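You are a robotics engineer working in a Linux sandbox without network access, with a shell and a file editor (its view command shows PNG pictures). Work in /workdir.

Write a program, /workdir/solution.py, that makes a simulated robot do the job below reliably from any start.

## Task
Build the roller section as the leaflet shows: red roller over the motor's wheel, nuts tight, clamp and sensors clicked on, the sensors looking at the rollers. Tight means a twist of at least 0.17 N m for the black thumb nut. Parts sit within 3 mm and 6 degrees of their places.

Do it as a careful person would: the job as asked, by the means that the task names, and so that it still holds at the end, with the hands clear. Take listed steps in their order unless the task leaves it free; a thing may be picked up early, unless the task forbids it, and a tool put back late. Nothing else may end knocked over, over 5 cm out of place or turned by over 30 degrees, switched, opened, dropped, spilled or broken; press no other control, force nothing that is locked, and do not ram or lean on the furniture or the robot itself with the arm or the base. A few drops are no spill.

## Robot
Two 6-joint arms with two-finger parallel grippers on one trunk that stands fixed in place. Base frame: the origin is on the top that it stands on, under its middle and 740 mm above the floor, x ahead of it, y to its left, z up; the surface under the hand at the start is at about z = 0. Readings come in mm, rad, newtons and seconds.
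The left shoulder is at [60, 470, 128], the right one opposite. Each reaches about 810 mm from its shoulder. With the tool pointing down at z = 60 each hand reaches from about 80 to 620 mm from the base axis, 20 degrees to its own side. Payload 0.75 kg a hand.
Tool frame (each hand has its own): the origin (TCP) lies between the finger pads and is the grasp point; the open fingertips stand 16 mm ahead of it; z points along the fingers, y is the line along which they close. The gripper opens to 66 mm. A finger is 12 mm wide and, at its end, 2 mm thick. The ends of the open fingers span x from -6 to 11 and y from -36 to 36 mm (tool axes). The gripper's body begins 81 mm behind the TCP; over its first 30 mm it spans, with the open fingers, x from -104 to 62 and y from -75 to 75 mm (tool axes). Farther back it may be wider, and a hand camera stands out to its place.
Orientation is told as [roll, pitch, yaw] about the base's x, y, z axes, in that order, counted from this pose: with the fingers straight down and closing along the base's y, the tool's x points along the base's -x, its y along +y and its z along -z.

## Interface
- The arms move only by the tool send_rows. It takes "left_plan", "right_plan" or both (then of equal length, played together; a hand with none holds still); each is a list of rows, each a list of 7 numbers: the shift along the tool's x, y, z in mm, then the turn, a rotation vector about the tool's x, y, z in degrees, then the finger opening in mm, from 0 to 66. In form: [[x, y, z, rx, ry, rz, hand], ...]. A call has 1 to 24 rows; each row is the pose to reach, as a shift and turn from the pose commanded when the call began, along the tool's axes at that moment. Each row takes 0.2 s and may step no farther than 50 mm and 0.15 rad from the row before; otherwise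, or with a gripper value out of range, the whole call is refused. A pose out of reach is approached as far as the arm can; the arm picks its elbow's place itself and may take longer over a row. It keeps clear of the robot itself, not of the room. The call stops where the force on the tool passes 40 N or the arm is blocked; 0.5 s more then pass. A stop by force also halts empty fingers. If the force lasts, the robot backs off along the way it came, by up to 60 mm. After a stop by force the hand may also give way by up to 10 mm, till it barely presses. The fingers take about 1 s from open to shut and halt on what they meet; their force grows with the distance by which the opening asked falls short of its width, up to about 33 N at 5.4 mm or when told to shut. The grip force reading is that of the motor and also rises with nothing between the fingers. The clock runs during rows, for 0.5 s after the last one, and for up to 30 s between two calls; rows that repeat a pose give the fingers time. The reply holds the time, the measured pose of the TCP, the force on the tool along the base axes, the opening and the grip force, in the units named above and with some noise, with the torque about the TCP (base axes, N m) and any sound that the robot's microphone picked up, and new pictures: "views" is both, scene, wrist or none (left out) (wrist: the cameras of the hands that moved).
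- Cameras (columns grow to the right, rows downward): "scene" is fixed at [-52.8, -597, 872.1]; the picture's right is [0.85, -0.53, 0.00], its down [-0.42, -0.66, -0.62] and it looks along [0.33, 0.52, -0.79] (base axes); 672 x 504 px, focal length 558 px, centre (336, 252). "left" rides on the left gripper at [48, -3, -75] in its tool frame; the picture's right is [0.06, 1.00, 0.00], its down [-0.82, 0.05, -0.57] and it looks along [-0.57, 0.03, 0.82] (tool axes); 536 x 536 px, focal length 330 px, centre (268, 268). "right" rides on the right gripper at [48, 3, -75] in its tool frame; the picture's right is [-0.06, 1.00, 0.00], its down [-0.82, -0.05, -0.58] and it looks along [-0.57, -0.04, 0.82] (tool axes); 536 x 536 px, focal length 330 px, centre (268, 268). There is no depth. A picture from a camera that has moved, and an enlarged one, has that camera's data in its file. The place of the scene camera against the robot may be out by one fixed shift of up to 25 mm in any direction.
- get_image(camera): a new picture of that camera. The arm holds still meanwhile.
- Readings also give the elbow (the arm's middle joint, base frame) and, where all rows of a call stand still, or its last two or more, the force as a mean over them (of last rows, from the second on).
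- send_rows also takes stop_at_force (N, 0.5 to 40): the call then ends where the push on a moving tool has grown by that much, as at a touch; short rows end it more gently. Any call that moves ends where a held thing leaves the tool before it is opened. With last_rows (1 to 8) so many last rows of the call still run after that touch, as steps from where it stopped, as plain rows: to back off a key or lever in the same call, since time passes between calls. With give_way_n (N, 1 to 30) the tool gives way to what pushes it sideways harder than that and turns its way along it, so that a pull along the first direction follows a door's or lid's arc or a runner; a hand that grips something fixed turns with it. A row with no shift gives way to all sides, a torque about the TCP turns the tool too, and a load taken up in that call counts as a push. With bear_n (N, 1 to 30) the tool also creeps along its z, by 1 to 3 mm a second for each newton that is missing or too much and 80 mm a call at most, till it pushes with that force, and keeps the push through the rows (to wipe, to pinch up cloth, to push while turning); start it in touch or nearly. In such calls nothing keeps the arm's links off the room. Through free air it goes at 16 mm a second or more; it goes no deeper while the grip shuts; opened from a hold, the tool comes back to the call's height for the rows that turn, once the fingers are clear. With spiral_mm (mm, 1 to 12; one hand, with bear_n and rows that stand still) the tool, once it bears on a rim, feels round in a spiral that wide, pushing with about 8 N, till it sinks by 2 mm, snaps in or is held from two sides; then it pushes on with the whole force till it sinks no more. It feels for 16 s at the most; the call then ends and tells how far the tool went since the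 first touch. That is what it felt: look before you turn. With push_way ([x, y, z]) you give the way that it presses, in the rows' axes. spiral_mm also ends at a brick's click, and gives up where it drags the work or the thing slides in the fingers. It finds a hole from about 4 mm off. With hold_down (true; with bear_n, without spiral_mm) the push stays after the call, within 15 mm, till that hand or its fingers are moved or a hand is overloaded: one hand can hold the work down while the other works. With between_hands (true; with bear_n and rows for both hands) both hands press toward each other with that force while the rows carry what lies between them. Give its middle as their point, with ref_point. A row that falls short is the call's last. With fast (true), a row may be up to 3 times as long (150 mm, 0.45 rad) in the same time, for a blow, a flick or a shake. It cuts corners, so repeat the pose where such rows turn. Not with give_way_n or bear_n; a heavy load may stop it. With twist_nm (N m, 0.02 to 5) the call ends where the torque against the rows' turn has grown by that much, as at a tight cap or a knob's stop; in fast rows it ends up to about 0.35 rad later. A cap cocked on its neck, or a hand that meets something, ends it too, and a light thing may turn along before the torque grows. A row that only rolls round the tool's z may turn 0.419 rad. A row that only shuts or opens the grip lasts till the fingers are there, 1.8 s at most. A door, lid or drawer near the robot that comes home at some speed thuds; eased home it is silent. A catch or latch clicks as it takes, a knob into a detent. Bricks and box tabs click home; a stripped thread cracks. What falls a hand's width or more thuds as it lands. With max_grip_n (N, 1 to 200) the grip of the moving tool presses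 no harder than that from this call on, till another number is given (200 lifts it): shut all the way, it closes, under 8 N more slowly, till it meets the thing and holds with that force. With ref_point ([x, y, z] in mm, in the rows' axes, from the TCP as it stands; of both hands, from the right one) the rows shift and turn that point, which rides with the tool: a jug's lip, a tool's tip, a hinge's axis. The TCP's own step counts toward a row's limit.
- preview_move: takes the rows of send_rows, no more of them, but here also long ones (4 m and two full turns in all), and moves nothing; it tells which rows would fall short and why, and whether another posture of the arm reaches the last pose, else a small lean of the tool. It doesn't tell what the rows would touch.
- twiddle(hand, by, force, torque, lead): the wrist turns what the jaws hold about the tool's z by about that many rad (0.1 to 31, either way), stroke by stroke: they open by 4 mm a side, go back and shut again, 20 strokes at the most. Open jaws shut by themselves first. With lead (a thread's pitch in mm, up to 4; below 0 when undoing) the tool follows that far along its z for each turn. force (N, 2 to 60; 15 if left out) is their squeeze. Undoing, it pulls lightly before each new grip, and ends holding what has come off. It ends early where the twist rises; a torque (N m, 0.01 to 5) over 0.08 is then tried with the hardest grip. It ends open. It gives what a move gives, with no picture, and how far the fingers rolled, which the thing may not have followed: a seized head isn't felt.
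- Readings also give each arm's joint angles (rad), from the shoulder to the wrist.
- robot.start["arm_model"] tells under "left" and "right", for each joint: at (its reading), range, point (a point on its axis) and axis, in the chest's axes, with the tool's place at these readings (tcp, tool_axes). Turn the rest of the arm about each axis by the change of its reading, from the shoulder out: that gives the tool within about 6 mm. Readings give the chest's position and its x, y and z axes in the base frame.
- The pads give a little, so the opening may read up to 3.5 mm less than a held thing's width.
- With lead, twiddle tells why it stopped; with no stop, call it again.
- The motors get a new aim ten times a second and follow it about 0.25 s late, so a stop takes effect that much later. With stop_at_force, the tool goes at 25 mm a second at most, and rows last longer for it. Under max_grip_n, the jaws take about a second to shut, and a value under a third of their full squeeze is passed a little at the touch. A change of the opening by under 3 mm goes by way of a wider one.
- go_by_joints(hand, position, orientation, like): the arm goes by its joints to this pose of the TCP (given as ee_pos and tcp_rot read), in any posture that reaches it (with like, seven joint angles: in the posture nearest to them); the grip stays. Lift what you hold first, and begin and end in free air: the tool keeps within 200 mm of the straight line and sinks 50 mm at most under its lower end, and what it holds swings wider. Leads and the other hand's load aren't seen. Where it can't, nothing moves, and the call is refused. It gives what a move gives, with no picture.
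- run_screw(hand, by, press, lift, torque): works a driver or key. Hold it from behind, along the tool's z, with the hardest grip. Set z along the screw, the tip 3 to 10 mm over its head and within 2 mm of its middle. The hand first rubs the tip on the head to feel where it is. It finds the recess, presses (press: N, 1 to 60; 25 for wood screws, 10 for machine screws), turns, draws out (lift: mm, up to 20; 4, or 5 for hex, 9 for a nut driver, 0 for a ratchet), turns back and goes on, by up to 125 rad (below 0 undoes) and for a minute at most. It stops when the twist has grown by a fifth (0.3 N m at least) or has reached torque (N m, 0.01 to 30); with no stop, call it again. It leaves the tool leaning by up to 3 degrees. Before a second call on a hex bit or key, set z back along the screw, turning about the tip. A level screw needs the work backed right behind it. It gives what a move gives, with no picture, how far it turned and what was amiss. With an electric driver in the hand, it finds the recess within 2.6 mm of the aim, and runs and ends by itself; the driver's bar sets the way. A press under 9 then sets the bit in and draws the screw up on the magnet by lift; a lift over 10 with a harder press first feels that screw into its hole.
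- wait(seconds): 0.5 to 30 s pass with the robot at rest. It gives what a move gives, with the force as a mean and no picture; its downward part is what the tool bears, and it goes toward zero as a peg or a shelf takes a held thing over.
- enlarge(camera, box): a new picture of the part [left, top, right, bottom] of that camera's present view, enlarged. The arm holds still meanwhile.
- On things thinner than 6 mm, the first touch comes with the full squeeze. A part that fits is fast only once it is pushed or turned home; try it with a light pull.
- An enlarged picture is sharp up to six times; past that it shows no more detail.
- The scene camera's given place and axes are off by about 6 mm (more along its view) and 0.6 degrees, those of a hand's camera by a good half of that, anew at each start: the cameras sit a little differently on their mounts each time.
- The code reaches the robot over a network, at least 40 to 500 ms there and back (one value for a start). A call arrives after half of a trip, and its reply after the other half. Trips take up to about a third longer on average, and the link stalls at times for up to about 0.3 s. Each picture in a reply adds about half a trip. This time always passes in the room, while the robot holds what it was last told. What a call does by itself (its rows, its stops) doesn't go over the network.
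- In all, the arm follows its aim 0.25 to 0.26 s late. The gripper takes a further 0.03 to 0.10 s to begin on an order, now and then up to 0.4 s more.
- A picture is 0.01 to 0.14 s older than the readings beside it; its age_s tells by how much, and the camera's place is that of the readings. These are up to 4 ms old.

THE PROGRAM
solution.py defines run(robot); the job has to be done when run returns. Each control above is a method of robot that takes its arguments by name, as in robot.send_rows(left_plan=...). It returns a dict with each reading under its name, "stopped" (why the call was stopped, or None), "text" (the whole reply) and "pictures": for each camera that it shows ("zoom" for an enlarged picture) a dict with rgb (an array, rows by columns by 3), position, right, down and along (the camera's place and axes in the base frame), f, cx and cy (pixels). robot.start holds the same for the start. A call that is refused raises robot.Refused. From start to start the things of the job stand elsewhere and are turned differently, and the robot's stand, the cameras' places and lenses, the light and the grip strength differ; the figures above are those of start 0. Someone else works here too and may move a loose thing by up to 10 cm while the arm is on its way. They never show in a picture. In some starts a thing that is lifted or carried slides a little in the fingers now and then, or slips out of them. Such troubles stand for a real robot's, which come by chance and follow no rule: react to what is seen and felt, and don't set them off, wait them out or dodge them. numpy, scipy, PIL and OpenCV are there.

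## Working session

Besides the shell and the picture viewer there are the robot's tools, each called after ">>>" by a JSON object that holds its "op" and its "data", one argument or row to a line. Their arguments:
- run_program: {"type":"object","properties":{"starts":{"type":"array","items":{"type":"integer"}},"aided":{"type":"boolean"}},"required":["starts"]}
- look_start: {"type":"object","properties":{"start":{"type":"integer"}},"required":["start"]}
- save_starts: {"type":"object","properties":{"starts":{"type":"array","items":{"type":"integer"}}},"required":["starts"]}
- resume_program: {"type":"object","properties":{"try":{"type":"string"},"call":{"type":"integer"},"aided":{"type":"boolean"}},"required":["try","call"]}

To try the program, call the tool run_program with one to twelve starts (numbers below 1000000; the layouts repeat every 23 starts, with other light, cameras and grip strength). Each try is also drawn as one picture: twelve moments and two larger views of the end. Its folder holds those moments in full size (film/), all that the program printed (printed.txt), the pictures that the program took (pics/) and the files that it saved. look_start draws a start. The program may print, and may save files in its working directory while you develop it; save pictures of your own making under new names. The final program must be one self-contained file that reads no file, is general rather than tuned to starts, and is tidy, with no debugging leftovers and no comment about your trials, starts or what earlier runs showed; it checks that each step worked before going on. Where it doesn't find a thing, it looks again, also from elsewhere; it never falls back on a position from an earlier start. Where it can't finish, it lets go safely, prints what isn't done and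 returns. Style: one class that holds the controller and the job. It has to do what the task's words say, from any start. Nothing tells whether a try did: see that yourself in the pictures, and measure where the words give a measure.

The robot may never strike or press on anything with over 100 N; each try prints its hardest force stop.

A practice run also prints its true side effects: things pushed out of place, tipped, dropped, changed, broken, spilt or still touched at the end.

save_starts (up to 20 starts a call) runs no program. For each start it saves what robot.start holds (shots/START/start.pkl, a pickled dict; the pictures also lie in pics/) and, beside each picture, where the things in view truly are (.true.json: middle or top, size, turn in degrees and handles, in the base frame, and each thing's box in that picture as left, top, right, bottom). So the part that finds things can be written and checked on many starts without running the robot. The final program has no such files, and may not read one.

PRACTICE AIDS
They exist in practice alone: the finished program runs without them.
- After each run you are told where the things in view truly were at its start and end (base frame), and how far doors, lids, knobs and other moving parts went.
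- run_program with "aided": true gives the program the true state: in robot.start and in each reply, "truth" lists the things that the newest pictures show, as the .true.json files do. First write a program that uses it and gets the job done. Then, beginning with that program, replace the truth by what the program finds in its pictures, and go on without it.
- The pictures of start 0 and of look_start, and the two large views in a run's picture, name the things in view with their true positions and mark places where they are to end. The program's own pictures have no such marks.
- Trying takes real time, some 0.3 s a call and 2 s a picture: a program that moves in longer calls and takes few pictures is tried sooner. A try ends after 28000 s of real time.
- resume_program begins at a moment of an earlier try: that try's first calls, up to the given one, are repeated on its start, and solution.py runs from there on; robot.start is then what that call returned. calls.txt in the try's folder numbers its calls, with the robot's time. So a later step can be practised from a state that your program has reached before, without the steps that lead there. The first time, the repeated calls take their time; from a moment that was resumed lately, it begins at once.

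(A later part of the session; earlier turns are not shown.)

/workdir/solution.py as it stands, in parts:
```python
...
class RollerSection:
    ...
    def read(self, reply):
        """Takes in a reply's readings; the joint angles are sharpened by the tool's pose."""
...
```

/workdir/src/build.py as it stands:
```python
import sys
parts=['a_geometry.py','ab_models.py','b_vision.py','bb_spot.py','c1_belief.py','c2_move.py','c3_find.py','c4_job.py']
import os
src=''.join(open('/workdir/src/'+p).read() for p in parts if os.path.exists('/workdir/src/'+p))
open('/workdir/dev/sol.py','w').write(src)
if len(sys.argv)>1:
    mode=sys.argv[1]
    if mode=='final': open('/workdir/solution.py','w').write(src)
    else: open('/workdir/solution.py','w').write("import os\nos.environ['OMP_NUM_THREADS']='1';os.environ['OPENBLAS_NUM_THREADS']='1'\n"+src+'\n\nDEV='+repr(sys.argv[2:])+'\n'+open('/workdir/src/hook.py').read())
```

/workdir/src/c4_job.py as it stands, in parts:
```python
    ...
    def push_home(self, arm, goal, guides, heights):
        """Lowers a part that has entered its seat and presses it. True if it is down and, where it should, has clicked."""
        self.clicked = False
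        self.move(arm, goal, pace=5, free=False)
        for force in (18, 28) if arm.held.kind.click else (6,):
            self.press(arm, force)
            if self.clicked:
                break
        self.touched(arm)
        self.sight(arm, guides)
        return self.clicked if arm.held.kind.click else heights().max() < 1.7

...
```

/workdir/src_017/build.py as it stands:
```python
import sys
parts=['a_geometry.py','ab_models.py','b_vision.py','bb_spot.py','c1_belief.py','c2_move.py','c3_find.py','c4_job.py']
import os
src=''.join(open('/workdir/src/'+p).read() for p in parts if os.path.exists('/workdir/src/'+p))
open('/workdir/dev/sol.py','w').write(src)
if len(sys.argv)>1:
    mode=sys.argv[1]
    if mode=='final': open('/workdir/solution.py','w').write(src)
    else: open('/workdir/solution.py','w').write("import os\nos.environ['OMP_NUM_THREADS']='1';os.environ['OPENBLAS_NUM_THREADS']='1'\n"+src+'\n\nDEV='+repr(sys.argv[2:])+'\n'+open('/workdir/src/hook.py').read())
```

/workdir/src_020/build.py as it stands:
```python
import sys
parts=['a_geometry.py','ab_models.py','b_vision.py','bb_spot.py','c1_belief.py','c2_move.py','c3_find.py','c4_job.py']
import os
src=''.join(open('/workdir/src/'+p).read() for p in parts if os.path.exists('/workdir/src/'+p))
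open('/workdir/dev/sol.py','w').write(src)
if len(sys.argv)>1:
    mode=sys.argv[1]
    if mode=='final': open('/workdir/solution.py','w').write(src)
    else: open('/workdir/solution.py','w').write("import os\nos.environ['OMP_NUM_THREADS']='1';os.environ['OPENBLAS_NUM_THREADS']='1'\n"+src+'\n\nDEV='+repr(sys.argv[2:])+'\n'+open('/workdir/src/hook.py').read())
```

```bash
cd /workdir/src; cat experiments.py; cat ../dev/plan_test.py; cat ../dev/st.py; cat ../dev/tools.py; cat ../dev/v.py
```

```text
def steps(job, *which):
    if not job.plate.known:
        job.prepare(); job.attempt(job.find_plate)
        for arm in job.arms: job.attempt(job.calibrate, arm)
        job.attempt(job.survey)
    for k in [k for w in which for k in range(int(w.split('-')[0]), int(w.split('-')[-1]) + 1)]:
        job.done = k
        name, seat, carriers = STEPS[k]
        if any(p.seat is None for p in job.parts if p.name in carriers): continue
        try: job.attempt(job.mount, *STEPS[k]); print(k, end=' ')
        except RuntimeError as e:
            say('FAILED', k, e); print('[%d FAILED]' % k, end=' '); job.attempt(job.recover)
    job.attempt(job.withdraw)
    job.done += 1
    pickle.dump({a: b for a, b in vars(job).items() if a not in ('robot', 'reply')}, open('state_%d.pkl' % job.done, 'wb'))
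from tools import *
from multiprocessing import Pool
class R: pass
only=[a for a in sys.argv[1:] if not a.isdigit()]
def one(s):
    r=R(); r.start=start(s); job=RollerSection(r); out=[]
    job.plate.known=True; job.plate.T=flat(304,-10 if s%23 in (8,17,22) else 40,16,-90)
    for n,T in truth(s):
        p=[p for p in job.parts if p.name==n and not p.known][0]; job.lay(p,T)
    for name,seat,car in STEPS:
        if not job.loose(name): out.append('%d %s not in truth'%(s,name)); continue
        t0=time.time(); S=job.plate.T@seat
        if only and not any(o in name for o in only):
            p=job.loose(name)[0]; p.parent=job.plate; p.T=seat; continue
        try: w=job.choose(job.loose(name),S)
        except RuntimeError as e:
            out.append('%d !!! %s %s'%(s,e,[p.T[:2,3] for p in job.loose(name)])); p=job.loose(name)[0]; p.parent=job.plate; p.T=seat; continue
        T=w.part.T@w.turn@w.grasp.T; U=(S if w.spot is None else w.spot)@w.grasp.T; q=job.reaches(w.arm,T)
        out.append('%d %s %s cost %.1f w %d at %s tilt %.0f aside %.0f foot %.0f wall %.0f q %s place tilt %.0f %s %.1fs'%(s,name,w.arm.side[0],w.cost,w.grasp.width,w.part.T[:2,3].round(),np.degrees(np.arccos(-T[2,2]-1e-9)),w.aside,job.foot_gap(w.arm,q,w.grasp.width+PLAY),job.wall_gap(w.arm,q),q[[1,2,5]],np.degrees(np.arccos(-U[2,2]-1e-9)),'' if w.spot is None else 'RELAY %s %d'%(w.spot[:2,3],yaw_of(w.spot)),time.time()-t0))
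        w.part.parent=job.plate; w.part.T=seat
    return out
if __name__=='__main__':
    with Pool(2) as p:
        for out in p.imap(one,[int(a) for a in sys.argv[1:] if a.isdigit()]): print('\n'.join(out),flush=True)
"""per step: calls, insertion attempts (servo count), errors"""
import re,sys,glob
for d in sorted(glob.glob('/workdir/runs/%s*'%sys.argv[1])):
    t=open(d+'/dev.txt').read(); parts=re.split(r'==== step ',t)[1:]; out=[]
    for p in parts:
        k=p.split()[0]; ins=p.split(' insert ')[1:]
        tries=[len(re.findall(r'servo[^\n]*\n#\d+ t=\d+ cpu=\d+ dip \w+ \d',i.split(' pick ')[0])) for i in ins]
        out.append('%s:%s%s%s'%(k,'+'.join(map(str,tries)),'R'*len(re.findall(r' set_down ',p)),'!'*p.count('!!')))
    m=re.search(r'calls (\d+) t ([\d.]+)',t)
    print(d.split('/')[-1],' '.join(out),m.groups() if m else '')
    if len(sys.argv)>2:
        for p in parts:
            for l in p.split('\n'):
                if '!!' in l or 'reach' in l or 'stopped' in l or 'Traceback' in l or 'thud' in l or 'pop' in l: print('     ',p.split()[0],l.strip()[:150])
import os; os.environ['OMP_NUM_THREADS']='1'; os.environ['OPENBLAS_NUM_THREADS']='1'
from sol import *
import pickle,time,glob,json,sys
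from PIL import Image, ImageDraw
np.set_printoptions(suppress=True,linewidth=200,precision=2)
def overlay(pic,items,others=(),scale=1,rot=True,text=None):
    im=Image.fromarray(np.clip(pic.soft,0,255).astype(np.uint8)).resize(tuple(int(x) for x in pic.size*scale),Image.BICUBIC); d=ImageDraw.Draw(im)
    for k,(m,T) in enumerate(items):
        e=visible_edges(pic,m,T,list(others)+[it for j,it in enumerate(items) if j!=k],gap=4)
        for u,v in e.uv*scale: d.rectangle([u-.5,v-.5,u+.5,v+.5],fill=[(255,255,0),(0,255,255),(255,128,0)][k%3])
    if rot: im=im.rotate(180)
    if text: ImageDraw.Draw(im).text((3,3),text,fill=(255,255,255))
    return im
def mont(ims,cols,out='/tmp/a.png',size=None):
    if size: ims=[i.resize((size,int(size*i.height/i.width)),Image.LANCZOS) for i in ims]
    w=max(i.width for i in ims);h=max(i.height for i in ims)
    M=Image.new('RGB',(cols*w,h*((len(ims)+cols-1)//cols)))
    for k,im in enumerate(ims): M.paste(im,((k%cols)*w,(k//cols)*h))
    M.save(out)
def readT(r,h): return pose(r[h+'_ee_pos'],Rotation.from_euler('xyz',r[h+'_tcp_rot']).as_matrix()@TOOL_DOWN)
def start(s): return pickle.load(open(f'/workdir/shots/{s}/start.pkl','rb'))

class Run:
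    def __init__(s, name):
        s.dir='/workdir/runs/'+name; s.log=pickle.load(open(s.dir+'/log.pkl','rb'))
        files=sorted(f for f in glob.glob(s.dir+'/pics/*.png') if not os.path.basename(f).startswith('000')); files.sort(key=lambda f:int(os.path.basename(f).split('_')[0]))
        s.raw={r['n']:r for r in s.log['raw']}
        s.files=dict(zip(sorted(s.raw),files)); s.meas=s.log['meas']
        if len(files)!=len(s.raw): print('mismatch',len(files),len(s.raw))
    def pic(s,n):
        r=dict(s.raw[n]); r['rgb']=np.array(Image.open(s.files[n]).convert('RGB')); p=as_picture(r); p.rgb=r['rgb']; return p
    def im(s,n,rot=True):
        im=Image.open(s.files[n]).convert('RGB'); im=im.rotate(180) if rot else im
        ImageDraw.Draw(im).text((3,3),str(n),fill=(255,255,0)); return im
NAMES={'gear motor':'motor','pink side frame':'pink frame','green side frame':'green frame','red drive roller':'red roller','steel roller':'steel roller','guide rail':'rail','end stop':'stop','motor clamp':'clamp','black thumb nut':'nut','end sensor':'sensor'}
def truth(s):
    T={}
    for f in glob.glob(f'/workdir/shots/{s%23}/pics/*.true.json'):
        for t in json.load(open(f))['things']: T[(t['name'],tuple(t['centre']))]=t
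    out=[]
    for t in T.values():
        if t['name'] not in NAMES: continue
        n=NAMES[t['name']]; k=KINDS[n]; c=k.model.corners; mid=(c.min(0)+c.max(0))/2
        out.append((n,flat(t['centre'][0],t['centre'][1],k.rests[0],t['yaw'])@pose((-mid[0],-mid[1],0))))
    return out
def show(r,n,names=None,scale=1,last=True):
    """overlay of accepted (or last) fits in picture n"""
    p=r.pic(n); ms={}
    for m in r.meas:
        if m['n'][0]==n and m['name']!='fingers' and (names is None or m['name'] in names):
            key=(m['name'],tuple((m['guess'][:3,3]/20).round()))
            if m['taken'] or key not in ms or not ms[key]['taken']: ms[key]=m
    ms=list(ms.values())
    if not ms: return r.im(n)
    items=[((PLATE if m['name']=='plate' else KINDS[m['name']]).model,m['T']) for m in ms]
    m=ms[0]; view=inv(m['camera'])
    oth=[(fingers(round(m['width']*2)/2),inv(m['mount']))]+[(KINDS[a].model,view@T) for a,T,mo,me in m['things'] if not any(length((view@T)[:3,3]-x['guess'][:3,3])<12 for x in ms)]
    return overlay(p,items,oth,scale,text=str(n)+' '+' '.join('%s %.2f'%(m['name'],m['support']) for m in ms))

COLS=[(230,50,50),(40,170,40),(50,80,240),(230,160,0),(170,50,200),(0,180,180),(0,0,0),(130,130,130)]
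def plot(series,title='',size=(780,230),ylim=None,dots=False):
    im=Image.new('RGB',size,'white'); d=ImageDraw.Draw(im); W,H=size
    X=np.concatenate([np.asarray(x,float) for x,y in series]); Y=np.concatenate([np.asarray(y,float) for x,y in series])
    x0,x1=X.min(),X.max()+1e-9; y0,y1=ylim or (Y.min(),Y.max()+1e-9)
    fx=lambda x:35+(np.asarray(x)-x0)/(x1-x0)*(W-45); fy=lambda y:H-14-(np.asarray(y)-y0)/(y1-y0)*(H-28)
    for v in np.linspace(y0,y1,5): d.line([35,fy(v),W-10,fy(v)],fill=(215,215,215)); d.text((2,fy(v)-5),'%.3g'%v,fill=0)
    for v in np.linspace(x0,x1,6): d.text((fx(v)-12,H-12),'%.4g'%v,fill=0)
    for k,(x,y) in enumerate(series):
        P=list(zip(fx(x),fy(y)))
        if dots:
            for u,v in P: d.ellipse([u-1,v-1,u+1,v+1],fill=COLS[k%8])
        else: d.line(P,fill=COLS[k%8])
    d.text((40,1),title,fill=0); return im
"""v.py RUN cols scale n n ... [box=l,t,r,b] [raw] [names=a,b]"""
from tools import *
r=Run(sys.argv[1]); cols=int(sys.argv[2]); sc=float(sys.argv[3])
opt=dict(a.split('=') for a in sys.argv[4:] if '=' in a); ims=[]
for a in sys.argv[4:]:
    if '=' in a: continue
    raw=a.endswith('r'); n=int(a.rstrip('r')); n=min(r.files,key=lambda k:abs(k-n))
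    if raw: im=Image.open(r.files[n]).convert('RGB').rotate(180).resize((int(536*sc),)*2,Image.BICUBIC)
    else: im=show(r,n,opt['names'].split(',') if 'names' in opt else None,max(1,int(sc))).resize((int(536*sc),)*2,Image.BICUBIC)
    if 'box' in opt: im=im.crop([int(float(x)*sc) for x in opt['box'].split(',')])
    if 'gain' in opt: im=im.point(lambda v:int(255*(v/255)**float(opt['gain'])))
    ImageDraw.Draw(im).text((3,13),str(n),fill=(255,255,0)); ims.append(im)
mont(ims,cols)
```

```bash
cd /workdir/src; sed -i 's/else heights().max() < 1.7/else heights().max() < 2.2/' c4_job.py; python build.py; cd ../dev; time python plan_test.py 0 1 2 3 4 5 6 7 8 9 10 11 12 13 14 15 16 17 18 19 20 21 22 > /tmp/plan.txt; grep -c . /tmp/plan.txt; grep -E '!!!|not in' /tmp/plan.txt | head -30; awk '{for(i=1;i<=NF;i++) if($i=="cost" && $(i+1)>7) print}' /tmp/plan.txt | cut -c1-170
```

```text
460
0 nut not in truth
0 nut not in truth
0 sensor not in truth
0 sensor not in truth
1 nut not in truth
1 nut not in truth
1 sensor not in truth
1 sensor not in truth
2 clamp not in truth
2 nut not in truth
2 stop not in truth
2 sensor not in truth
3 clamp not in truth
3 nut not in truth
3 sensor not in truth
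3 sensor not in truth
4 nut not in truth
4 nut not in truth
4 sensor not in truth
4 sensor not in truth
5 clamp not in truth
5 nut not in truth
5 sensor not in truth
5 sensor not in truth
6 nut not in truth
6 nut not in truth
6 sensor not in truth
6 sensor not in truth
7 nut not in truth
7 nut not in truth
8 clamp r cost 7.5 w 16 at [ 197. -447.] tilt 16 aside 0 foot 11 wall 1019 q [-0.26  2.59  0.21] place tilt 16 RELAY [165.   0.] -59 10.7s
13 clamp r cost 7.3 w 44 at [ 189. -391.] tilt 32 aside 0 foot 5 wall 1082 q [-0.07  2.51 -0.4 ] place tilt 32  0.9s
17 steel roller l cost 7.4 w 22 at [179. 382.] tilt 28 aside 0 foot 6 wall 69 q [-0.1   2.56  0.42] place tilt 29  0.7s
real	3m16.739s
user	6m13.934s
sys	0m0.490s
```

```bash
cd /workdir; cp -r src src_021; cd src; python build.py dev steps 0-19; cd ..; python -c "import ast;ast.parse(open('solution.py').read())"
```

```text
(no output)
```

>>> {"op": "run_program", "data": {
  "starts": [54,55,56,58,59,61,63,64,65,66,67,68]
}}

```text
start 54: the program ran to its end; ended at 2707 s after 1476 calls; force stops 0; side effects: none; picture: runs/021_start54/film.png
truly, at the start (base frame, mm): gear motor middle [136.0, -273.0, 20.0], turned -64.0 degrees; pink side frame middle [469.0, 187.0, 35.0], turned -91.0 degrees; green side frame middle [473.0, -206.0, 35.0], turned -88.0 degrees; red drive roller middle [279.0, 349.0, 15.0], turned -113.0 degrees; steel roller middle [206.0, 434.0, 15.0], turned -113.0 degrees; steel roller middle [187.0, 388.0, 15.0], turned -113.0 degrees; steel roller middle [167.0, 341.0, 15.0], turned -113.0 degrees; steel roller middle [298.0, 395.0, 15.0], turned -113.0 degrees; steel roller middle [260.0, 303.0, 15.0], turned -113.0 degrees; guide rail middle [298.0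, 238.0, 6.0], turned 4.0 degrees; end stop middle [536.0, 401.0, 9.0], turned -75.0 degrees; guide rail middle [315.0, -271.0, 6.0], turned -4.0 degrees; end stop middle [625.0, -335.0, 9.0], turned -83.0 degrees; motor clamp middle [197.0, -447.0, 18.0], turned -102.0 degrees; black thumb nut middle [317.0, -227.0, 8.0], turned 85.0 degrees; black thumb nut middle [390.0, -345.0, 8.0], turned 76.0 degrees
truly, at the end (base frame, mm): gear motor middle [309.0, 65.0, 36.0], turned -90.0 degrees; pink side frame middle [269.0, -9.0, 50.0], turned -90.0 degrees; green side frame middle [338.0, -10.0, 50.0], turned -90.0 degrees; red drive roller middle [304.0, 86.0, 68.0], turned -91.0 degrees; steel roller middle [303.0, -28.0, 68.0], turned -91.0 degrees; steel roller middle [304.0, 48.0, 68.0], turned -91.0 degrees; steel roller middle [304.0, 9.0, 68.0], turned -91.0 degrees; steel roller middle [303.0, -104.0, 68.0], turned -91.0 degrees; steel roller middle [303.0, -66.0, 68.0], turned -91.0 degrees; guide rail middle [269.0, -9.0, 82.0], turned -90.0 degrees; end stop middle [304.0, 106.0, 85.0], turned -91.0 degrees; guide rail middle [339.0, -10.0, 82.0], turned 90.0 degrees; end stop middle [303.0, -125.0, 85.0], turned -91.0 degrees; motor clamp middle [304.0, 34.0, 34.0], turned -90.0 degrees; black thumb nut middle [270.0, 150.0, 29.0], turned 2.0 degrees; black thumb nut middle [338.0, -170.0, 29.0], turned 92.0 degrees
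0 1 2 3 4 5 6 7 8 9 10 11 12 13 14 15 16 17 18 19

start 55: the program ran to its end; ended at 2909 s after 1659 calls; force stops 0; side effects: none; picture: runs/021_start55/film.png
truly, at the start (base frame, mm): gear motor middle [165.0, -247.0, 20.0], turned -88.0 degrees; pink side frame middle [487.0, 230.0, 35.0], turned -88.0 degrees; green side frame middle [468.0, -161.0, 35.0], turned -91.0 degrees; red drive roller middle [321.0, 433.0, 15.0], turned -100.0 degrees; steel roller middle [230.0, 499.0, 15.0], turned -100.0 degrees; steel roller middle [222.0, 450.0, 15.0], turned -100.0 degrees; steel roller middle [214.0, 400.0, 15.0], turned -100.0 degrees; steel roller middle [329.0, 482.0, 15.0], turned -100.0 degrees; steel roller middle [312.0, 384.0, 15.0], turned -100.0 degrees; guide rail middle [272.0, 292.0, 6.0], turned -4.0 degrees; end stop middle [566.0, 450.0, 9.0], turned -97.0 degrees; guide rail middle [310.0, -188.0, 6.0], turned 2.0 degrees; end stop middle [558.0, -265.0, 9.0], turned -69.0 degrees; motor clamp middle [206.0, -433.0, 18.0], turned -95.0 degrees; black thumb nut middle [375.0, -239.0, 8.0], turned 90.0 degrees; black thumb nut middle [411.0, -318.0, 8.0], turned 113.0 degrees
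truly, at the end (base frame, mm): gear motor middle [308.0, 116.0, 36.0], turned -90.0 degrees; pink side frame middle [269.0, 41.0, 50.0], turned -90.0 degrees; green side frame middle [338.0, 39.0, 50.0], turned -90.0 degrees; red drive roller middle [304.0, 135.0, 68.0], turned -91.0 degrees; steel roller middle [303.0, 59.0, 68.0], turned -91.0 degrees; steel roller middle [304.0, 21.0, 68.0], turned -91.0 degrees; steel roller middle [304.0, 97.0, 68.0], turned -91.0 degrees; guide rail middle [339.0, 38.0, 82.0], turned -90.0 degrees; end stop middle [304.0, 157.0, 85.0], turned -91.0 degrees; guide rail middle [270.0, 41.0, 82.0], turned 90.0 degrees; end stop middle [303.0, -76.0, 85.0], turned -91.0 degrees; motor clamp middle [304.0, 84.0, 34.0], turned -90.0 degrees; black thumb nut middle [269.0, 200.0, 29.0], turned 103.0 degrees; black thumb nut middle [269.0, -120.0, 29.0], turned 129.0 degrees; black thumb nut middle [339.0, 200.0, 29.0], turned 131.0 degrees; black thumb nut middle [339.0, -120.0, 29.0], turned 121.0 degrees
0 [1 the right arm didn't get the]
[1 the right arm didn't get the]
1 2 [3 the pink frame has slid too ]
3 4 5 6 7 8 9 10 11 12 13 14 15 16 17 18 19

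start 56: the program ran to its end; ended at 2562 s after 1434 calls; force stops 0; side effects: none; picture: runs/021_start56/film.png
truly, at the start (base frame, mm): gear motor middle [141.0, -222.0, 20.0], turned -103.0 degrees; pink side frame middle [478.0, 228.0, 35.0], turned -87.0 degrees; green side frame middle [473.0, -152.0, 35.0], turned -91.0 degrees; red drive roller middle [307.0, 411.0, 15.0], turned -77.0 degrees; steel roller middle [198.0, 438.0, 15.0], turned -77.0 degrees; steel roller middle [209.0, 389.0, 15.0], turned -77.0 degrees; steel roller middle [221.0, 340.0, 15.0], turned -77.0 degrees; steel roller middle [296.0, 460.0, 15.0], turned -77.0 degrees; steel roller middle [318.0, 363.0, 15.0], turned -77.0 degrees; guide rail middle [316.0, 274.0, 6.0], turned -2.0 degrees; end stop middle [520.0, 507.0, 9.0], turned -121.0 degrees; guide rail middle [291.0, -210.0, 6.0], turned -4.0 degrees; end stop middle [558.0, -275.0, 9.0], turned -123.0 degrees; black thumb nut middle [365.0, -269.0, 8.0], turned 101.0 degrees; black thumb nut middle [274.0, -333.0, 8.0], turned 128.0 degrees; black thumb nut middle [380.0, -399.0, 8.0], turned 81.0 degrees
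truly, at the end (base frame, mm): gear motor middle [308.0, 116.0, 36.0], turned -90.0 degrees; pink side frame middle [269.0, 41.0, 50.0], turned -90.0 degrees; green side frame middle [339.0, 41.0, 50.0], turned -90.0 degrees; red drive roller middle [304.0, 137.0, 68.0], turned -91.0 degrees; steel roller middle [303.0, 99.0, 68.0], turned -91.0 degrees; steel roller middle [304.0, 60.0, 68.0], turned -91.0 degrees; steel roller middle [303.0, 23.0, 68.0], turned -91.0 degrees; steel roller middle [303.0, -15.0, 68.0], turned -91.0 degrees; guide rail middle [340.0, 40.0, 82.0], turned -90.0 degrees; end stop middle [304.0, 157.0, 85.0], turned -91.0 degrees; guide rail middle [269.0, 42.0, 82.0], turned 90.0 degrees; end stop middle [304.0, -76.0, 85.0], turned -91.0 degrees; motor clamp middle [304.0, 84.0, 34.0], turned 90.0 degrees; black thumb nut middle [269.0, 200.0, 29.0], turned 102.0 degrees; black thumb nut middle [268.0, -120.0, 29.0], turned 122.0 degrees; black thumb nut middle [338.0, -120.0, 29.0], turned 122.0 degrees
0 1 2 [3 the pink frame has slid too ]
[3 the pink frame has slid too ]
3 4 5 6 7 8 9 10 11 12 13 14 15 16 17 18 19

start 58: the program ran to its end; ended at 2702 s after 1483 calls; force stops 0; side effects: none; picture: runs/021_start58/film.png
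truly, at the start (base frame, mm): gear motor middle [127.0, -278.0, 20.0], turned -58.0 degrees; pink side frame middle [472.0, 212.0, 35.0], turned -90.0 degrees; green side frame middle [480.0, -155.0, 35.0], turned -90.0 degrees; red drive roller middle [288.0, 387.0, 15.0], turned -100.0 degrees; steel roller middle [198.0, 453.0, 15.0], turned -100.0 degrees; steel roller middle [189.0, 404.0, 15.0], turned -100.0 degrees; steel roller middle [181.0, 355.0, 15.0], turned -100.0 degrees; steel roller middle [297.0, 436.0, 15.0], turned -100.0 degrees; steel roller middle [279.0, 337.0, 15.0], turned -100.0 degrees; guide rail middle [322.0, 265.0, 6.0], turned -9.0 degrees; end stop middle [561.0, 475.0, 9.0], turned -126.0 degrees; guide rail middle [297.0, -200.0, 6.0], turned -15.0 degrees; end stop middle [583.0, -294.0, 9.0], turned -91.0 degrees; motor clamp middle [221.0, -313.0, 18.0], turned -91.0 degrees; black thumb nut middle [396.0, -273.0, 8.0], turned 103.0 degrees; black thumb nut middle [364.0, -333.0, 8.0], turned 103.0 degrees
truly, at the end (base frame, mm): gear motor middle [308.0, 116.0, 36.0], turned -90.0 degrees; pink side frame middle [269.0, 40.0, 50.0], turned -90.0 degrees; green side frame middle [338.0, 39.0, 50.0], turned -90.0 degrees; red drive roller middle [304.0, 134.0, 68.0], turned -91.0 degrees; steel roller middle [304.0, 59.0, 68.0], turned -91.0 degrees; steel roller middle [304.0, 97.0, 68.0], turned -91.0 degrees; steel roller middle [304.0, 21.0, 68.0], turned -91.0 degrees; steel roller middle [303.0, -56.0, 68.0], turned -91.0 degrees; steel roller middle [303.0, -17.0, 68.0], turned -91.0 degrees; guide rail middle [339.0, 38.0, 82.0], turned -90.0 degrees; end stop middle [304.0, 155.0, 85.0], turned -91.0 degrees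; guide rail middle [270.0, 41.0, 82.0], turned 90.0 degrees; end stop middle [303.0, -76.0, 85.0], turned -91.0 degrees; motor clamp middle [304.0, 84.0, 34.0], turned -90.0 degrees; black thumb nut middle [269.0, 200.0, 29.0], turned 94.0 degrees; black thumb nut middle [339.0, 200.0, 29.0], turned 158.0 degrees
0 1 2 3 4 5 6 7 8 9 10 11 12 13 14 15 16 17 18 19

start 59: the program ran to its end; ended at 2603 s after 1374 calls; force stops 0; side effects: none; picture: runs/021_start59/film.png
truly, at the start (base frame, mm): gear motor middle [119.0, -185.0, 20.0], turned -76.0 degrees; pink side frame middle [474.0, 227.0, 35.0], turned -92.0 degrees; green side frame middle [467.0, -188.0, 35.0], turned -90.0 degrees; red drive roller middle [345.0, 445.0, 15.0], turned -100.0 degrees; steel roller middle [255.0, 512.0, 15.0], turned -100.0 degrees; steel roller middle [246.0, 463.0, 15.0], turned -100.0 degrees; steel roller middle [238.0, 414.0, 15.0], turned -100.0 degrees; steel roller middle [354.0, 495.0, 15.0], turned -100.0 degrees; steel roller middle [336.0, 396.0, 15.0], turned -100.0 degrees; guide rail middle [269.0, 278.0, 6.0], turned -3.0 degrees; end stop middle [582.0, 380.0, 9.0], turned -111.0 degrees; guide rail middle [331.0, -194.0, 6.0], turned 11.0 degrees; end stop middle [495.0, -424.0, 9.0], turned -54.0 degrees; motor clamp middle [189.0, -391.0, 18.0], turned -88.0 degrees; black thumb nut middle [257.0, -263.0, 8.0], turned 77.0 degrees; black thumb nut middle [409.0, -323.0, 8.0], turned 56.0 degrees
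truly, at the end (base frame, mm): gear motor middle [308.0, 116.0, 36.0], turned -90.0 degrees; pink side frame middle [268.0, 40.0, 50.0], turned -90.0 degrees; green side frame middle [339.0, 39.0, 50.0], turned -90.0 degrees; red drive roller middle [303.0, 134.0, 68.0], turned -90.0 degrees; steel roller middle [305.0, 58.0, 68.0], turned -90.0 degrees; steel roller middle [305.0, 20.0, 68.0], turned -90.0 degrees; steel roller middle [304.0, -17.0, 68.0], turned -90.0 degrees; steel roller middle [305.0, 96.0, 68.0], turned -91.0 degrees; guide rail middle [340.0, 39.0, 82.0], turned -90.0 degrees; end stop middle [303.0, 156.0, 85.0], turned -90.0 degrees; guide rail middle [268.0, 40.0, 82.0], turned 90.0 degrees; end stop middle [304.0, -77.0, 85.0], turned -90.0 degrees; motor clamp middle [304.0, 84.0, 34.0], turned 90.0 degrees; black thumb nut middle [339.0, 200.0, 29.0], turned 102.0 degrees; black thumb nut middle [269.0, 200.0, 29.0], turned 99.0 degrees; end sensor middle [365.0, 116.0, 88.0], turned -90.0 degrees
0 1 2 3 4 5 6 7 8 9 10 11 12 13 14 15 16 17 18 19

start 61: the program ran to its end; ended at 2291 s after 1329 calls; force stops 0; side effects: none; picture: runs/021_start61/film.png
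truly, at the start (base frame, mm): gear motor middle [195.0, -279.0, 20.0], turned -107.0 degrees; pink side frame middle [477.0, 249.0, 35.0], turned -94.0 degrees; green side frame middle [476.0, -147.0, 35.0], turned -92.0 degrees; red drive roller middle [341.0, 436.0, 15.0], turned -74.0 degrees; steel roller middle [232.0, 457.0, 15.0], turned -74.0 degrees; steel roller middle [245.0, 409.0, 15.0], turned -74.0 degrees; steel roller middle [259.0, 361.0, 15.0], turned -74.0 degrees; steel roller middle [328.0, 484.0, 15.0], turned -74.0 degrees; steel roller middle [355.0, 388.0, 15.0], turned -74.0 degrees; guide rail middle [267.0, 262.0, 6.0], turned -7.0 degrees; end stop middle [616.0, 446.0, 9.0], turned -91.0 degrees; guide rail middle [331.0, -198.0, 6.0], turned -3.0 degrees; end stop middle [614.0, -296.0, 9.0], turned -82.0 degrees; motor clamp middle [263.0, -268.0, 18.0], turned -82.0 degrees; black thumb nut middle [379.0, -276.0, 8.0], turned 93.0 degrees; black thumb nut middle [312.0, -370.0, 8.0], turned 120.0 degrees
truly, at the end (base frame, mm): gear motor middle [308.0, 116.0, 36.0], turned -90.0 degrees; pink side frame middle [269.0, 39.0, 50.0], turned -90.0 degrees; green side frame middle [338.0, 39.0, 50.0], turned -90.0 degrees; red drive roller middle [304.0, 134.0, 68.0], turned -90.0 degrees; steel roller middle [304.0, 96.0, 68.0], turned -90.0 degrees; steel roller middle [304.0, 19.0, 68.0], turned -90.0 degrees; steel roller middle [303.0, 58.0, 68.0], turned -90.0 degrees; steel roller middle [305.0, -56.0, 68.0], turned -90.0 degrees; steel roller middle [304.0, -18.0, 68.0], turned -90.0 degrees; guide rail middle [339.0, 38.0, 82.0], turned -90.0 degrees; end stop middle [304.0, 155.0, 85.0], turned -89.0 degrees; guide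 rail middle [270.0, 39.0, 82.0], turned 90.0 degrees; end stop middle [303.0, -77.0, 85.0], turned -91.0 degrees; motor clamp middle [304.0, 84.0, 34.0], turned -90.0 degrees; black thumb nut middle [269.0, -120.0, 29.0], turned 121.0 degrees; black thumb nut middle [269.0, 200.0, 29.0], turned 132.0 degrees
0 1 2 3 4 5 6 7 8 9 10 11 12 13 14 15 16 17 18 19

start 63: the program ran to its end; ended at 2455 s after 1451 calls; force stops 0; side effects: none; picture: runs/021_start63/film.png
truly, at the start (base frame, mm): gear motor middle [165.0, -238.0, 20.0], turned -92.0 degrees; pink side frame middle [473.0, 187.0, 35.0], turned -90.0 degrees; green side frame middle [467.0, -228.0, 35.0], turned -91.0 degrees; red drive roller middle [291.0, 377.0, 15.0], turned -66.0 degrees; steel roller middle [179.0, 382.0, 15.0], turned -66.0 degrees; steel roller middle [199.0, 336.0, 15.0], turned -66.0 degrees; steel roller middle [220.0, 291.0, 15.0], turned -66.0 degrees; steel roller middle [270.0, 423.0, 15.0], turned -66.0 degrees; steel roller middle [311.0, 332.0, 15.0], turned -66.0 degrees; guide rail middle [276.0, 216.0, 6.0], turned 3.0 degrees; end stop middle [577.0, 378.0, 9.0], turned -122.0 degrees; guide rail middle [333.0, -238.0, 6.0], turned -3.0 degrees; end stop middle [558.0, -328.0, 9.0], turned -121.0 degrees; motor clamp middle [174.0, -387.0, 18.0], turned -97.0 degrees; black thumb nut middle [336.0, -362.0, 8.0], turned 88.0 degrees; black thumb nut middle [398.0, -376.0, 8.0], turned 111.0 degrees
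truly, at the end (base frame, mm): gear motor middle [308.0, 65.0, 36.0], turned -90.0 degrees; pink side frame middle [269.0, -9.0, 50.0], turned -90.0 degrees; green side frame middle [339.0, -11.0, 50.0], turned -91.0 degrees; red drive roller middle [305.0, 85.0, 68.0], turned -91.0 degrees; steel roller middle [179.0, 382.0, 15.0], turned -66.0 degrees; steel roller middle [305.0, 9.0, 68.0], turned -92.0 degrees; steel roller middle [303.0, -28.0, 68.0], turned -91.0 degrees; steel roller middle [303.0, -67.0, 68.0], turned -92.0 degrees; guide rail middle [269.0, -9.0, 82.0], turned -90.0 degrees; end stop middle [305.0, 106.0, 85.0], turned -91.0 degrees; guide rail middle [339.0, -11.0, 82.0], turned 89.0 degrees; end stop middle [303.0, -126.0, 85.0], turned -91.0 degrees; motor clamp middle [304.0, 34.0, 34.0], turned 89.0 degrees; black thumb nut middle [340.0, 150.0, 29.0], turned 129.0 degrees; black thumb nut middle [270.0, 150.0, 29.0], turned 120.0 degrees; black thumb nut middle [338.0, -170.0, 29.0], turned 153.0 degrees
0 [1 the right arm didn't get the]
[1 the right arm didn't get the]
[1 the right arm didn't get the]
1 2 3 4 [5 the right arm doesn't settle]
5 [6 the right arm doesn't settle]
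6 7 8 9 10 11 [12 the left arm didn't get ther]
[12 the left arm didn't get ther]
[12 the steel roller is out of r]
[12 the steel roller is out of r]
[12 the steel roller is out of r]
[12 the steel roller is out of r]
[12 the steel roller is out of r]
[12 FAILED] 13 14 15 16 17 18 19

start 64: the program ran to its end; ended at 5883 s after 2708 calls; force stops 0; side effects: none; picture: runs/021_start64/film.png
truly, at the start (base frame, mm): gear motor middle [262.0, -271.0, 20.0], turned -76.0 degrees; pink side frame middle [469.0, 235.0, 35.0], turned -91.0 degrees; green side frame middle [479.0, -144.0, 35.0], turned -92.0 degrees; red drive roller middle [326.0, 464.0, 15.0], turned -54.0 degrees; steel roller middle [216.0, 445.0, 15.0], turned -54.0 degrees; steel roller middle [245.0, 405.0, 15.0], turned -54.0 degrees; steel roller middle [275.0, 365.0, 15.0], turned -54.0 degrees; steel roller middle [296.0, 505.0, 15.0], turned -54.0 degrees; steel roller middle [355.0, 424.0, 15.0], turned -54.0 degrees; guide rail middle [326.0, 280.0, 6.0], turned -2.0 degrees; end stop middle [621.0, 444.0, 9.0], turned -71.0 degrees; guide rail middle [330.0, -196.0, 6.0], turned 2.0 degrees; end stop middle [561.0, -346.0, 9.0], turned -75.0 degrees; motor clamp middle [276.0, -388.0, 18.0], turned -99.0 degrees; black thumb nut middle [421.0, -278.0, 8.0], turned 104.0 degrees; black thumb nut middle [345.0, -360.0, 8.0], turned 67.0 degrees
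truly, at the end (base frame, mm): gear motor middle [298.0, 95.0, 36.0], turned -98.0 degrees; pink side frame middle [249.0, 25.0, 51.0], turned -97.0 degrees; green side frame middle [319.0, 16.0, 51.0], turned -97.0 degrees; red drive roller middle [326.0, 464.0, 15.0], turned -53.0 degrees; steel roller middle [217.0, 445.0, 15.0], turned -54.0 degrees; steel roller middle [244.0, 403.0, 15.0], turned -54.0 degrees; steel roller middle [275.0, 364.0, 15.0], turned -54.0 degrees; steel roller middle [194.0, -55.0, 11.0], turned -166.0 degrees; steel roller middle [129.0, 59.0, 11.0], turned 152.0 degrees; guide rail middle [323.0, 280.0, 6.0], turned -2.0 degrees; end stop middle [187.0, 31.0, 9.0], turned -150.0 degrees; guide rail middle [332.0, -194.0, 6.0], turned 2.0 degrees; end stop middle [562.0, -347.0, 9.0], turned -75.0 degrees; motor clamp middle [290.0, 63.0, 34.0], turned -97.0 degrees; black thumb nut middle [421.0, -278.0, 8.0], turned 104.0 degrees; black thumb nut middle [345.0, -360.0, 8.0], turned 67.0 degrees
 plate can't be made out]
[9 the plate can't be made out]
[9 FAILED] [10 the plate can't be made out]
[10 the plate can't be made out]
[10 the plate can't be made out]
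[10 the plate can't be made out]
[10 the plate can't be made out]
[10 the plate can't be made out]
[10 the plate can't be made out]
[10 FAILED] [11 the plate can't be made out]
[11 the plate can't be made out]
[11 the plate can't be made out]
[11 the plate can't be made out]
[11 the plate can't be made out]
[11 the steel roller can't be pi]
[11 the plate can't be made out]
[11 FAILED] [12 the plate can't be made out]
[12 the plate can't be made out]
[12 the plate can't be made out]
[12 the plate can't be made out]
[12 the plate can't be made out]
[12 the plate can't be made out]
[12 the plate can't be made out]
[12 FAILED] [13 the plate can't be made out]
[13 the plate can't be made out]
[13 the plate can't be made out]
[13 the plate can't be made out]
[13 the plate can't be made out]
[13 the plate can't be made out]
[13 the plate can't be made out]
[13 FAILED] [14 the plate can't be made out]
[14 the plate can't be made out]
[14 the plate can't be made out]
[14 the plate can't be made out]
[14 the plate can't be made out]
[14 the plate can't be made out]
[14 the plate can't be made out]
[14 FAILED] [15 the plate can't be made out]
[15 the plate can't be made out]
[15 the plate can't be made out]
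[15 the plate can't be made out]
[15 the plate can't be made out]
[15 the plate can't be made out]
[15 the plate can't be made out]
[15 FAILED] [16 the plate can't be made out]
[16 the plate can't be made out]
[16 the plate can't be made out]
[16 the plate can't be made out]
[16 the plate can't be made out]
[16 the plate can't be made out]
[16 the plate can't be made out]
[16 FAILED] [17 the plate can't be made out]
[17 the plate can't be made out]
[17 the plate can't be made out]
[17 the plate can't be made out]
[17 the plate can't be made out]
[17 the plate can't be made out]
[17 the plate can't be made out]
[17 FAILED] [18 the plate can't be made out]
[18 the plate can't be made out]
[18 the plate can't be made out]
[18 the plate can't be made out]
[18 the plate can't be made out]
[18 the plate can't be made out]
[18 the plate can't be made out]
[18 FAILED] [19 the plate can't be made out]
[19 the plate can't be made out]
[19 the plate can't be made out]
[19 the plate can't be made out]
[19 the plate can't be made out]
[19 the plate can't be made out]
[19 the plate can't be made out]
[19 FAILED]

start 65: the program ran to its end; ended at 2347 s after 1395 calls; force stops 0; side effects: none; picture: runs/021_start65/film.png
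truly, at the start (base frame, mm): gear motor middle [197.0, -272.0, 20.0], turned -70.0 degrees; pink side frame middle [474.0, 254.0, 35.0], turned -87.0 degrees; green side frame middle [483.0, -119.0, 35.0], turned -91.0 degrees; red drive roller middle [322.0, 436.0, 15.0], turned -76.0 degrees; steel roller middle [213.0, 460.0, 15.0], turned -76.0 degrees; steel roller middle [225.0, 411.0, 15.0], turned -76.0 degrees; steel roller middle [238.0, 363.0, 15.0], turned -76.0 degrees; steel roller middle [309.0, 485.0, 15.0], turned -76.0 degrees; steel roller middle [334.0, 388.0, 15.0], turned -76.0 degrees; guide rail middle [264.0, 287.0, 6.0], turned 4.0 degrees; end stop middle [544.0, 462.0, 9.0], turned -77.0 degrees; guide rail middle [282.0, -176.0, 6.0], turned 4.0 degrees; end stop middle [495.0, -340.0, 9.0], turned -92.0 degrees; motor clamp middle [281.0, -394.0, 18.0], turned -121.0 degrees; black thumb nut middle [409.0, -253.0, 8.0], turned 99.0 degrees; black thumb nut middle [273.0, -221.0, 8.0], turned 67.0 degrees
truly, at the end (base frame, mm): gear motor middle [308.0, 116.0, 36.0], turned -90.0 degrees; pink side frame middle [268.0, 41.0, 50.0], turned -90.0 degrees; green side frame middle [339.0, 40.0, 50.0], turned -90.0 degrees; red drive roller middle [303.0, 136.0, 68.0], turned -91.0 degrees; steel roller middle [304.0, 98.0, 68.0], turned -91.0 degrees; steel roller middle [303.0, 60.0, 68.0], turned -91.0 degrees; steel roller middle [303.0, 22.0, 68.0], turned -91.0 degrees; steel roller middle [302.0, -54.0, 68.0], turned -91.0 degrees; steel roller middle [303.0, -16.0, 68.0], turned -91.0 degrees; guide rail middle [339.0, 40.0, 82.0], turned -90.0 degrees; end stop middle [303.0, 157.0, 85.0], turned -90.0 degrees; guide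 rail middle [268.0, 41.0, 82.0], turned 90.0 degrees; end stop middle [304.0, -74.0, 85.0], turned -91.0 degrees; motor clamp middle [304.0, 84.0, 34.0], turned -90.0 degrees; black thumb nut middle [269.0, -120.0, 29.0], turned 120.0 degrees; black thumb nut middle [269.0, 200.0, 29.0], turned 4.0 degrees
[0 the right arm didn't get the]
[0 the right arm didn't get the]
0 1 2 3 4 5 6 7 8 9 10 11 12 13 14 15 16 17 18 19

start 66: the program ran to its end; ended at 3024 s after 1629 calls; force stops 1, the hardest at 40 N; side effects: none; picture: runs/021_start66/film.png
truly, at the start (base frame, mm): gear motor middle [215.0, -279.0, 20.0], turned -62.0 degrees; pink side frame middle [479.0, 245.0, 35.0], turned -92.0 degrees; green side frame middle [490.0, -121.0, 35.0], turned -93.0 degrees; red drive roller middle [321.0, 397.0, 15.0], turned -80.0 degrees; steel roller middle [214.0, 430.0, 15.0], turned -80.0 degrees; steel roller middle [222.0, 381.0, 15.0], turned -80.0 degrees; steel roller middle [231.0, 331.0, 15.0], turned -80.0 degrees; steel roller middle [312.0, 447.0, 15.0], turned -80.0 degrees; steel roller middle [329.0, 348.0, 15.0], turned -80.0 degrees; guide rail middle [320.0, 267.0, 6.0], turned -3.0 degrees; end stop middle [574.0, 357.0, 9.0], turned -90.0 degrees; guide rail middle [282.0, -184.0, 6.0], turned -9.0 degrees; end stop middle [589.0, -383.0, 9.0], turned -79.0 degrees; motor clamp middle [239.0, -435.0, 18.0], turned -73.0 degrees; black thumb nut middle [431.0, -276.0, 8.0], turned 65.0 degrees; black thumb nut middle [310.0, -380.0, 8.0], turned 86.0 degrees
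truly, at the end (base frame, mm): gear motor middle [308.0, 115.0, 36.0], turned -91.0 degrees; pink side frame middle [268.0, 40.0, 50.0], turned 90.0 degrees; green side frame middle [338.0, 39.0, 50.0], turned -90.0 degrees; red drive roller middle [303.0, 135.0, 68.0], turned -91.0 degrees; steel roller middle [304.0, 58.0, 68.0], turned -91.0 degrees; steel roller middle [304.0, 96.0, 68.0], turned -91.0 degrees; steel roller middle [303.0, 21.0, 68.0], turned -91.0 degrees; steel roller middle [303.0, -55.0, 68.0], turned -91.0 degrees; steel roller middle [304.0, -18.0, 68.0], turned -91.0 degrees; guide rail middle [338.0, 39.0, 82.0], turned -90.0 degrees; end stop middle [303.0, 156.0, 85.0], turned -91.0 degrees; guide rail middle [269.0, 40.0, 82.0], turned 90.0 degrees; end stop middle [303.0, -77.0, 85.0], turned -91.0 degrees; motor clamp middle [303.0, 84.0, 34.0], turned -90.0 degrees; black thumb nut middle [338.0, -120.0, 29.0], turned 100.0 degrees; black thumb nut middle [269.0, 200.0, 29.0], turned 60.0 degrees
0 1 2 [3 the pink frame has slid too ]
3 4 5 6 7 8 9 10 [11 the steel roller can't be pi]
11 12 13 14 15 [16 the right arm didn't get the]
16 17 18 19

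start 67: the program ran to its end; ended at 3514 s after 1733 calls; force stops 0; side effects: none; picture: runs/021_start67/film.png
truly, at the start (base frame, mm): gear motor middle [167.0, -207.0, 20.0], turned -84.0 degrees; pink side frame middle [480.0, 235.0, 35.0], turned -90.0 degrees; green side frame middle [476.0, -146.0, 35.0], turned -90.0 degrees; red drive roller middle [306.0, 384.0, 15.0], turned -102.0 degrees; steel roller middle [219.0, 453.0, 15.0], turned -102.0 degrees; steel roller middle [208.0, 404.0, 15.0], turned -102.0 degrees; steel roller middle [198.0, 356.0, 15.0], turned -102.0 degrees; steel roller middle [316.0, 432.0, 15.0], turned -102.0 degrees; steel roller middle [295.0, 335.0, 15.0], turned -102.0 degrees; guide rail middle [342.0, 265.0, 6.0], turned -2.0 degrees; end stop middle [517.0, 478.0, 9.0], turned -69.0 degrees; guide rail middle [333.0, -177.0, 6.0], turned 4.0 degrees; end stop middle [486.0, -361.0, 9.0], turned -80.0 degrees; motor clamp middle [191.0, -286.0, 18.0], turned -83.0 degrees; black thumb nut middle [420.0, -239.0, 8.0], turned 70.0 degrees; black thumb nut middle [304.0, -313.0, 8.0], turned 64.0 degrees
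truly, at the end (base frame, mm): gear motor middle [308.0, 115.0, 36.0], turned -90.0 degrees; pink side frame middle [269.0, 40.0, 50.0], turned 90.0 degrees; green side frame middle [340.0, 39.0, 50.0], turned -90.0 degrees; red drive roller middle [304.0, 134.0, 68.0], turned -90.0 degrees; steel roller middle [304.0, 97.0, 68.0], turned -91.0 degrees; steel roller middle [304.0, 58.0, 68.0], turned 89.0 degrees; steel roller middle [305.0, 20.0, 68.0], turned -91.0 degrees; steel roller middle [305.0, -56.0, 68.0], turned -91.0 degrees; steel roller middle [305.0, -18.0, 68.0], turned -91.0 degrees; guide rail middle [340.0, 38.0, 82.0], turned -90.0 degrees; end stop middle [305.0, 156.0, 85.0], turned -91.0 degrees; guide rail middle [270.0, 40.0, 82.0], turned 90.0 degrees; end stop middle [305.0, -76.0, 85.0], turned -91.0 degrees; motor clamp middle [304.0, 84.0, 34.0], turned -91.0 degrees; black thumb nut middle [339.0, 200.0, 29.0], turned -29.0 degrees; black thumb nut middle [269.0, 200.0, 29.0], turned 100.0 degrees
0 [1 the clamp has come loose]
[1 the clamp has come loose]
[1 the clamp has come loose]
[1 the clamp has come loose]
[1 the clamp has come loose]
[1 the clamp has come loose]
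1 2 [3 the left arm didn't get ther]
3 4 5 6 7 8 9 10 [11 the steel roller has slid to]
11 12 13 14 15 16 17 18 19

start 68: the program ran to its end; ended at 3366 s after 1552 calls; force stops 0; side effects: none; picture: runs/021_start68/film.png
truly, at the start (base frame, mm): gear motor middle [214.0, -344.0, 20.0], turned -123.0 degrees; pink side frame middle [477.0, 181.0, 35.0], turned -90.0 degrees; green side frame middle [478.0, -186.0, 35.0], turned -92.0 degrees; red drive roller middle [284.0, 360.0, 15.0], turned -79.0 degrees; steel roller middle [176.0, 389.0, 15.0], turned -79.0 degrees; steel roller middle [186.0, 340.0, 15.0], turned -79.0 degrees; steel roller middle [196.0, 291.0, 15.0], turned -79.0 degrees; steel roller middle [294.0, 311.0, 15.0], turned -79.0 degrees; guide rail middle [314.0, 225.0, 6.0], turned -6.0 degrees; end stop middle [606.0, 333.0, 9.0], turned -103.0 degrees; guide rail middle [306.0, -248.0, 6.0], turned 5.0 degrees; end stop middle [521.0, -427.0, 9.0], turned -118.0 degrees; motor clamp middle [277.0, -434.0, 18.0], turned -66.0 degrees; black thumb nut middle [403.0, -320.0, 8.0], turned 98.0 degrees; black thumb nut middle [429.0, -386.0, 8.0], turned 100.0 degrees; black thumb nut middle [355.0, -456.0, 8.0], turned 98.0 degrees
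truly, at the end (base frame, mm): gear motor middle [309.0, 66.0, 36.0], turned -90.0 degrees; pink side frame middle [268.0, -9.0, 50.0], turned -90.0 degrees; green side frame middle [339.0, -11.0, 50.0], turned -90.0 degrees; red drive roller middle [303.0, 85.0, 68.0], turned -92.0 degrees; steel roller middle [176.0, 389.0, 15.0], turned -79.0 degrees; steel roller middle [305.0, 9.0, 68.0], turned -92.0 degrees; steel roller middle [304.0, -29.0, 68.0], turned -92.0 degrees; steel roller middle [304.0, -106.0, 68.0], turned -92.0 degrees; steel roller middle [304.0, -67.0, 68.0], turned -92.0 degrees; guide rail middle [269.0, -10.0, 82.0], turned -90.0 degrees; end stop middle [304.0, 106.0, 85.0], turned -91.0 degrees; guide rail middle [340.0, -10.0, 82.0], turned 90.0 degrees; end stop middle [303.0, -126.0, 85.0], turned -92.0 degrees; motor clamp middle [304.0, 34.0, 34.0], turned 90.0 degrees; black thumb nut middle [338.0, -170.0, 29.0], turned 120.0 degrees; black thumb nut middle [268.0, -170.0, 29.0], turned 128.0 degrees
0 1 2 3 4 5 6 7 8 9 10 11 [12 the left arm didn't get ther]
[12 the left arm didn't get ther]
[12 the left arm didn't get ther]
[12 the left arm didn't get ther]
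[12 the left arm didn't get ther]
[12 the left arm didn't get ther]
[12 the left arm didn't get ther]
[12 FAILED] 13 14 15 16 17 18 19
```

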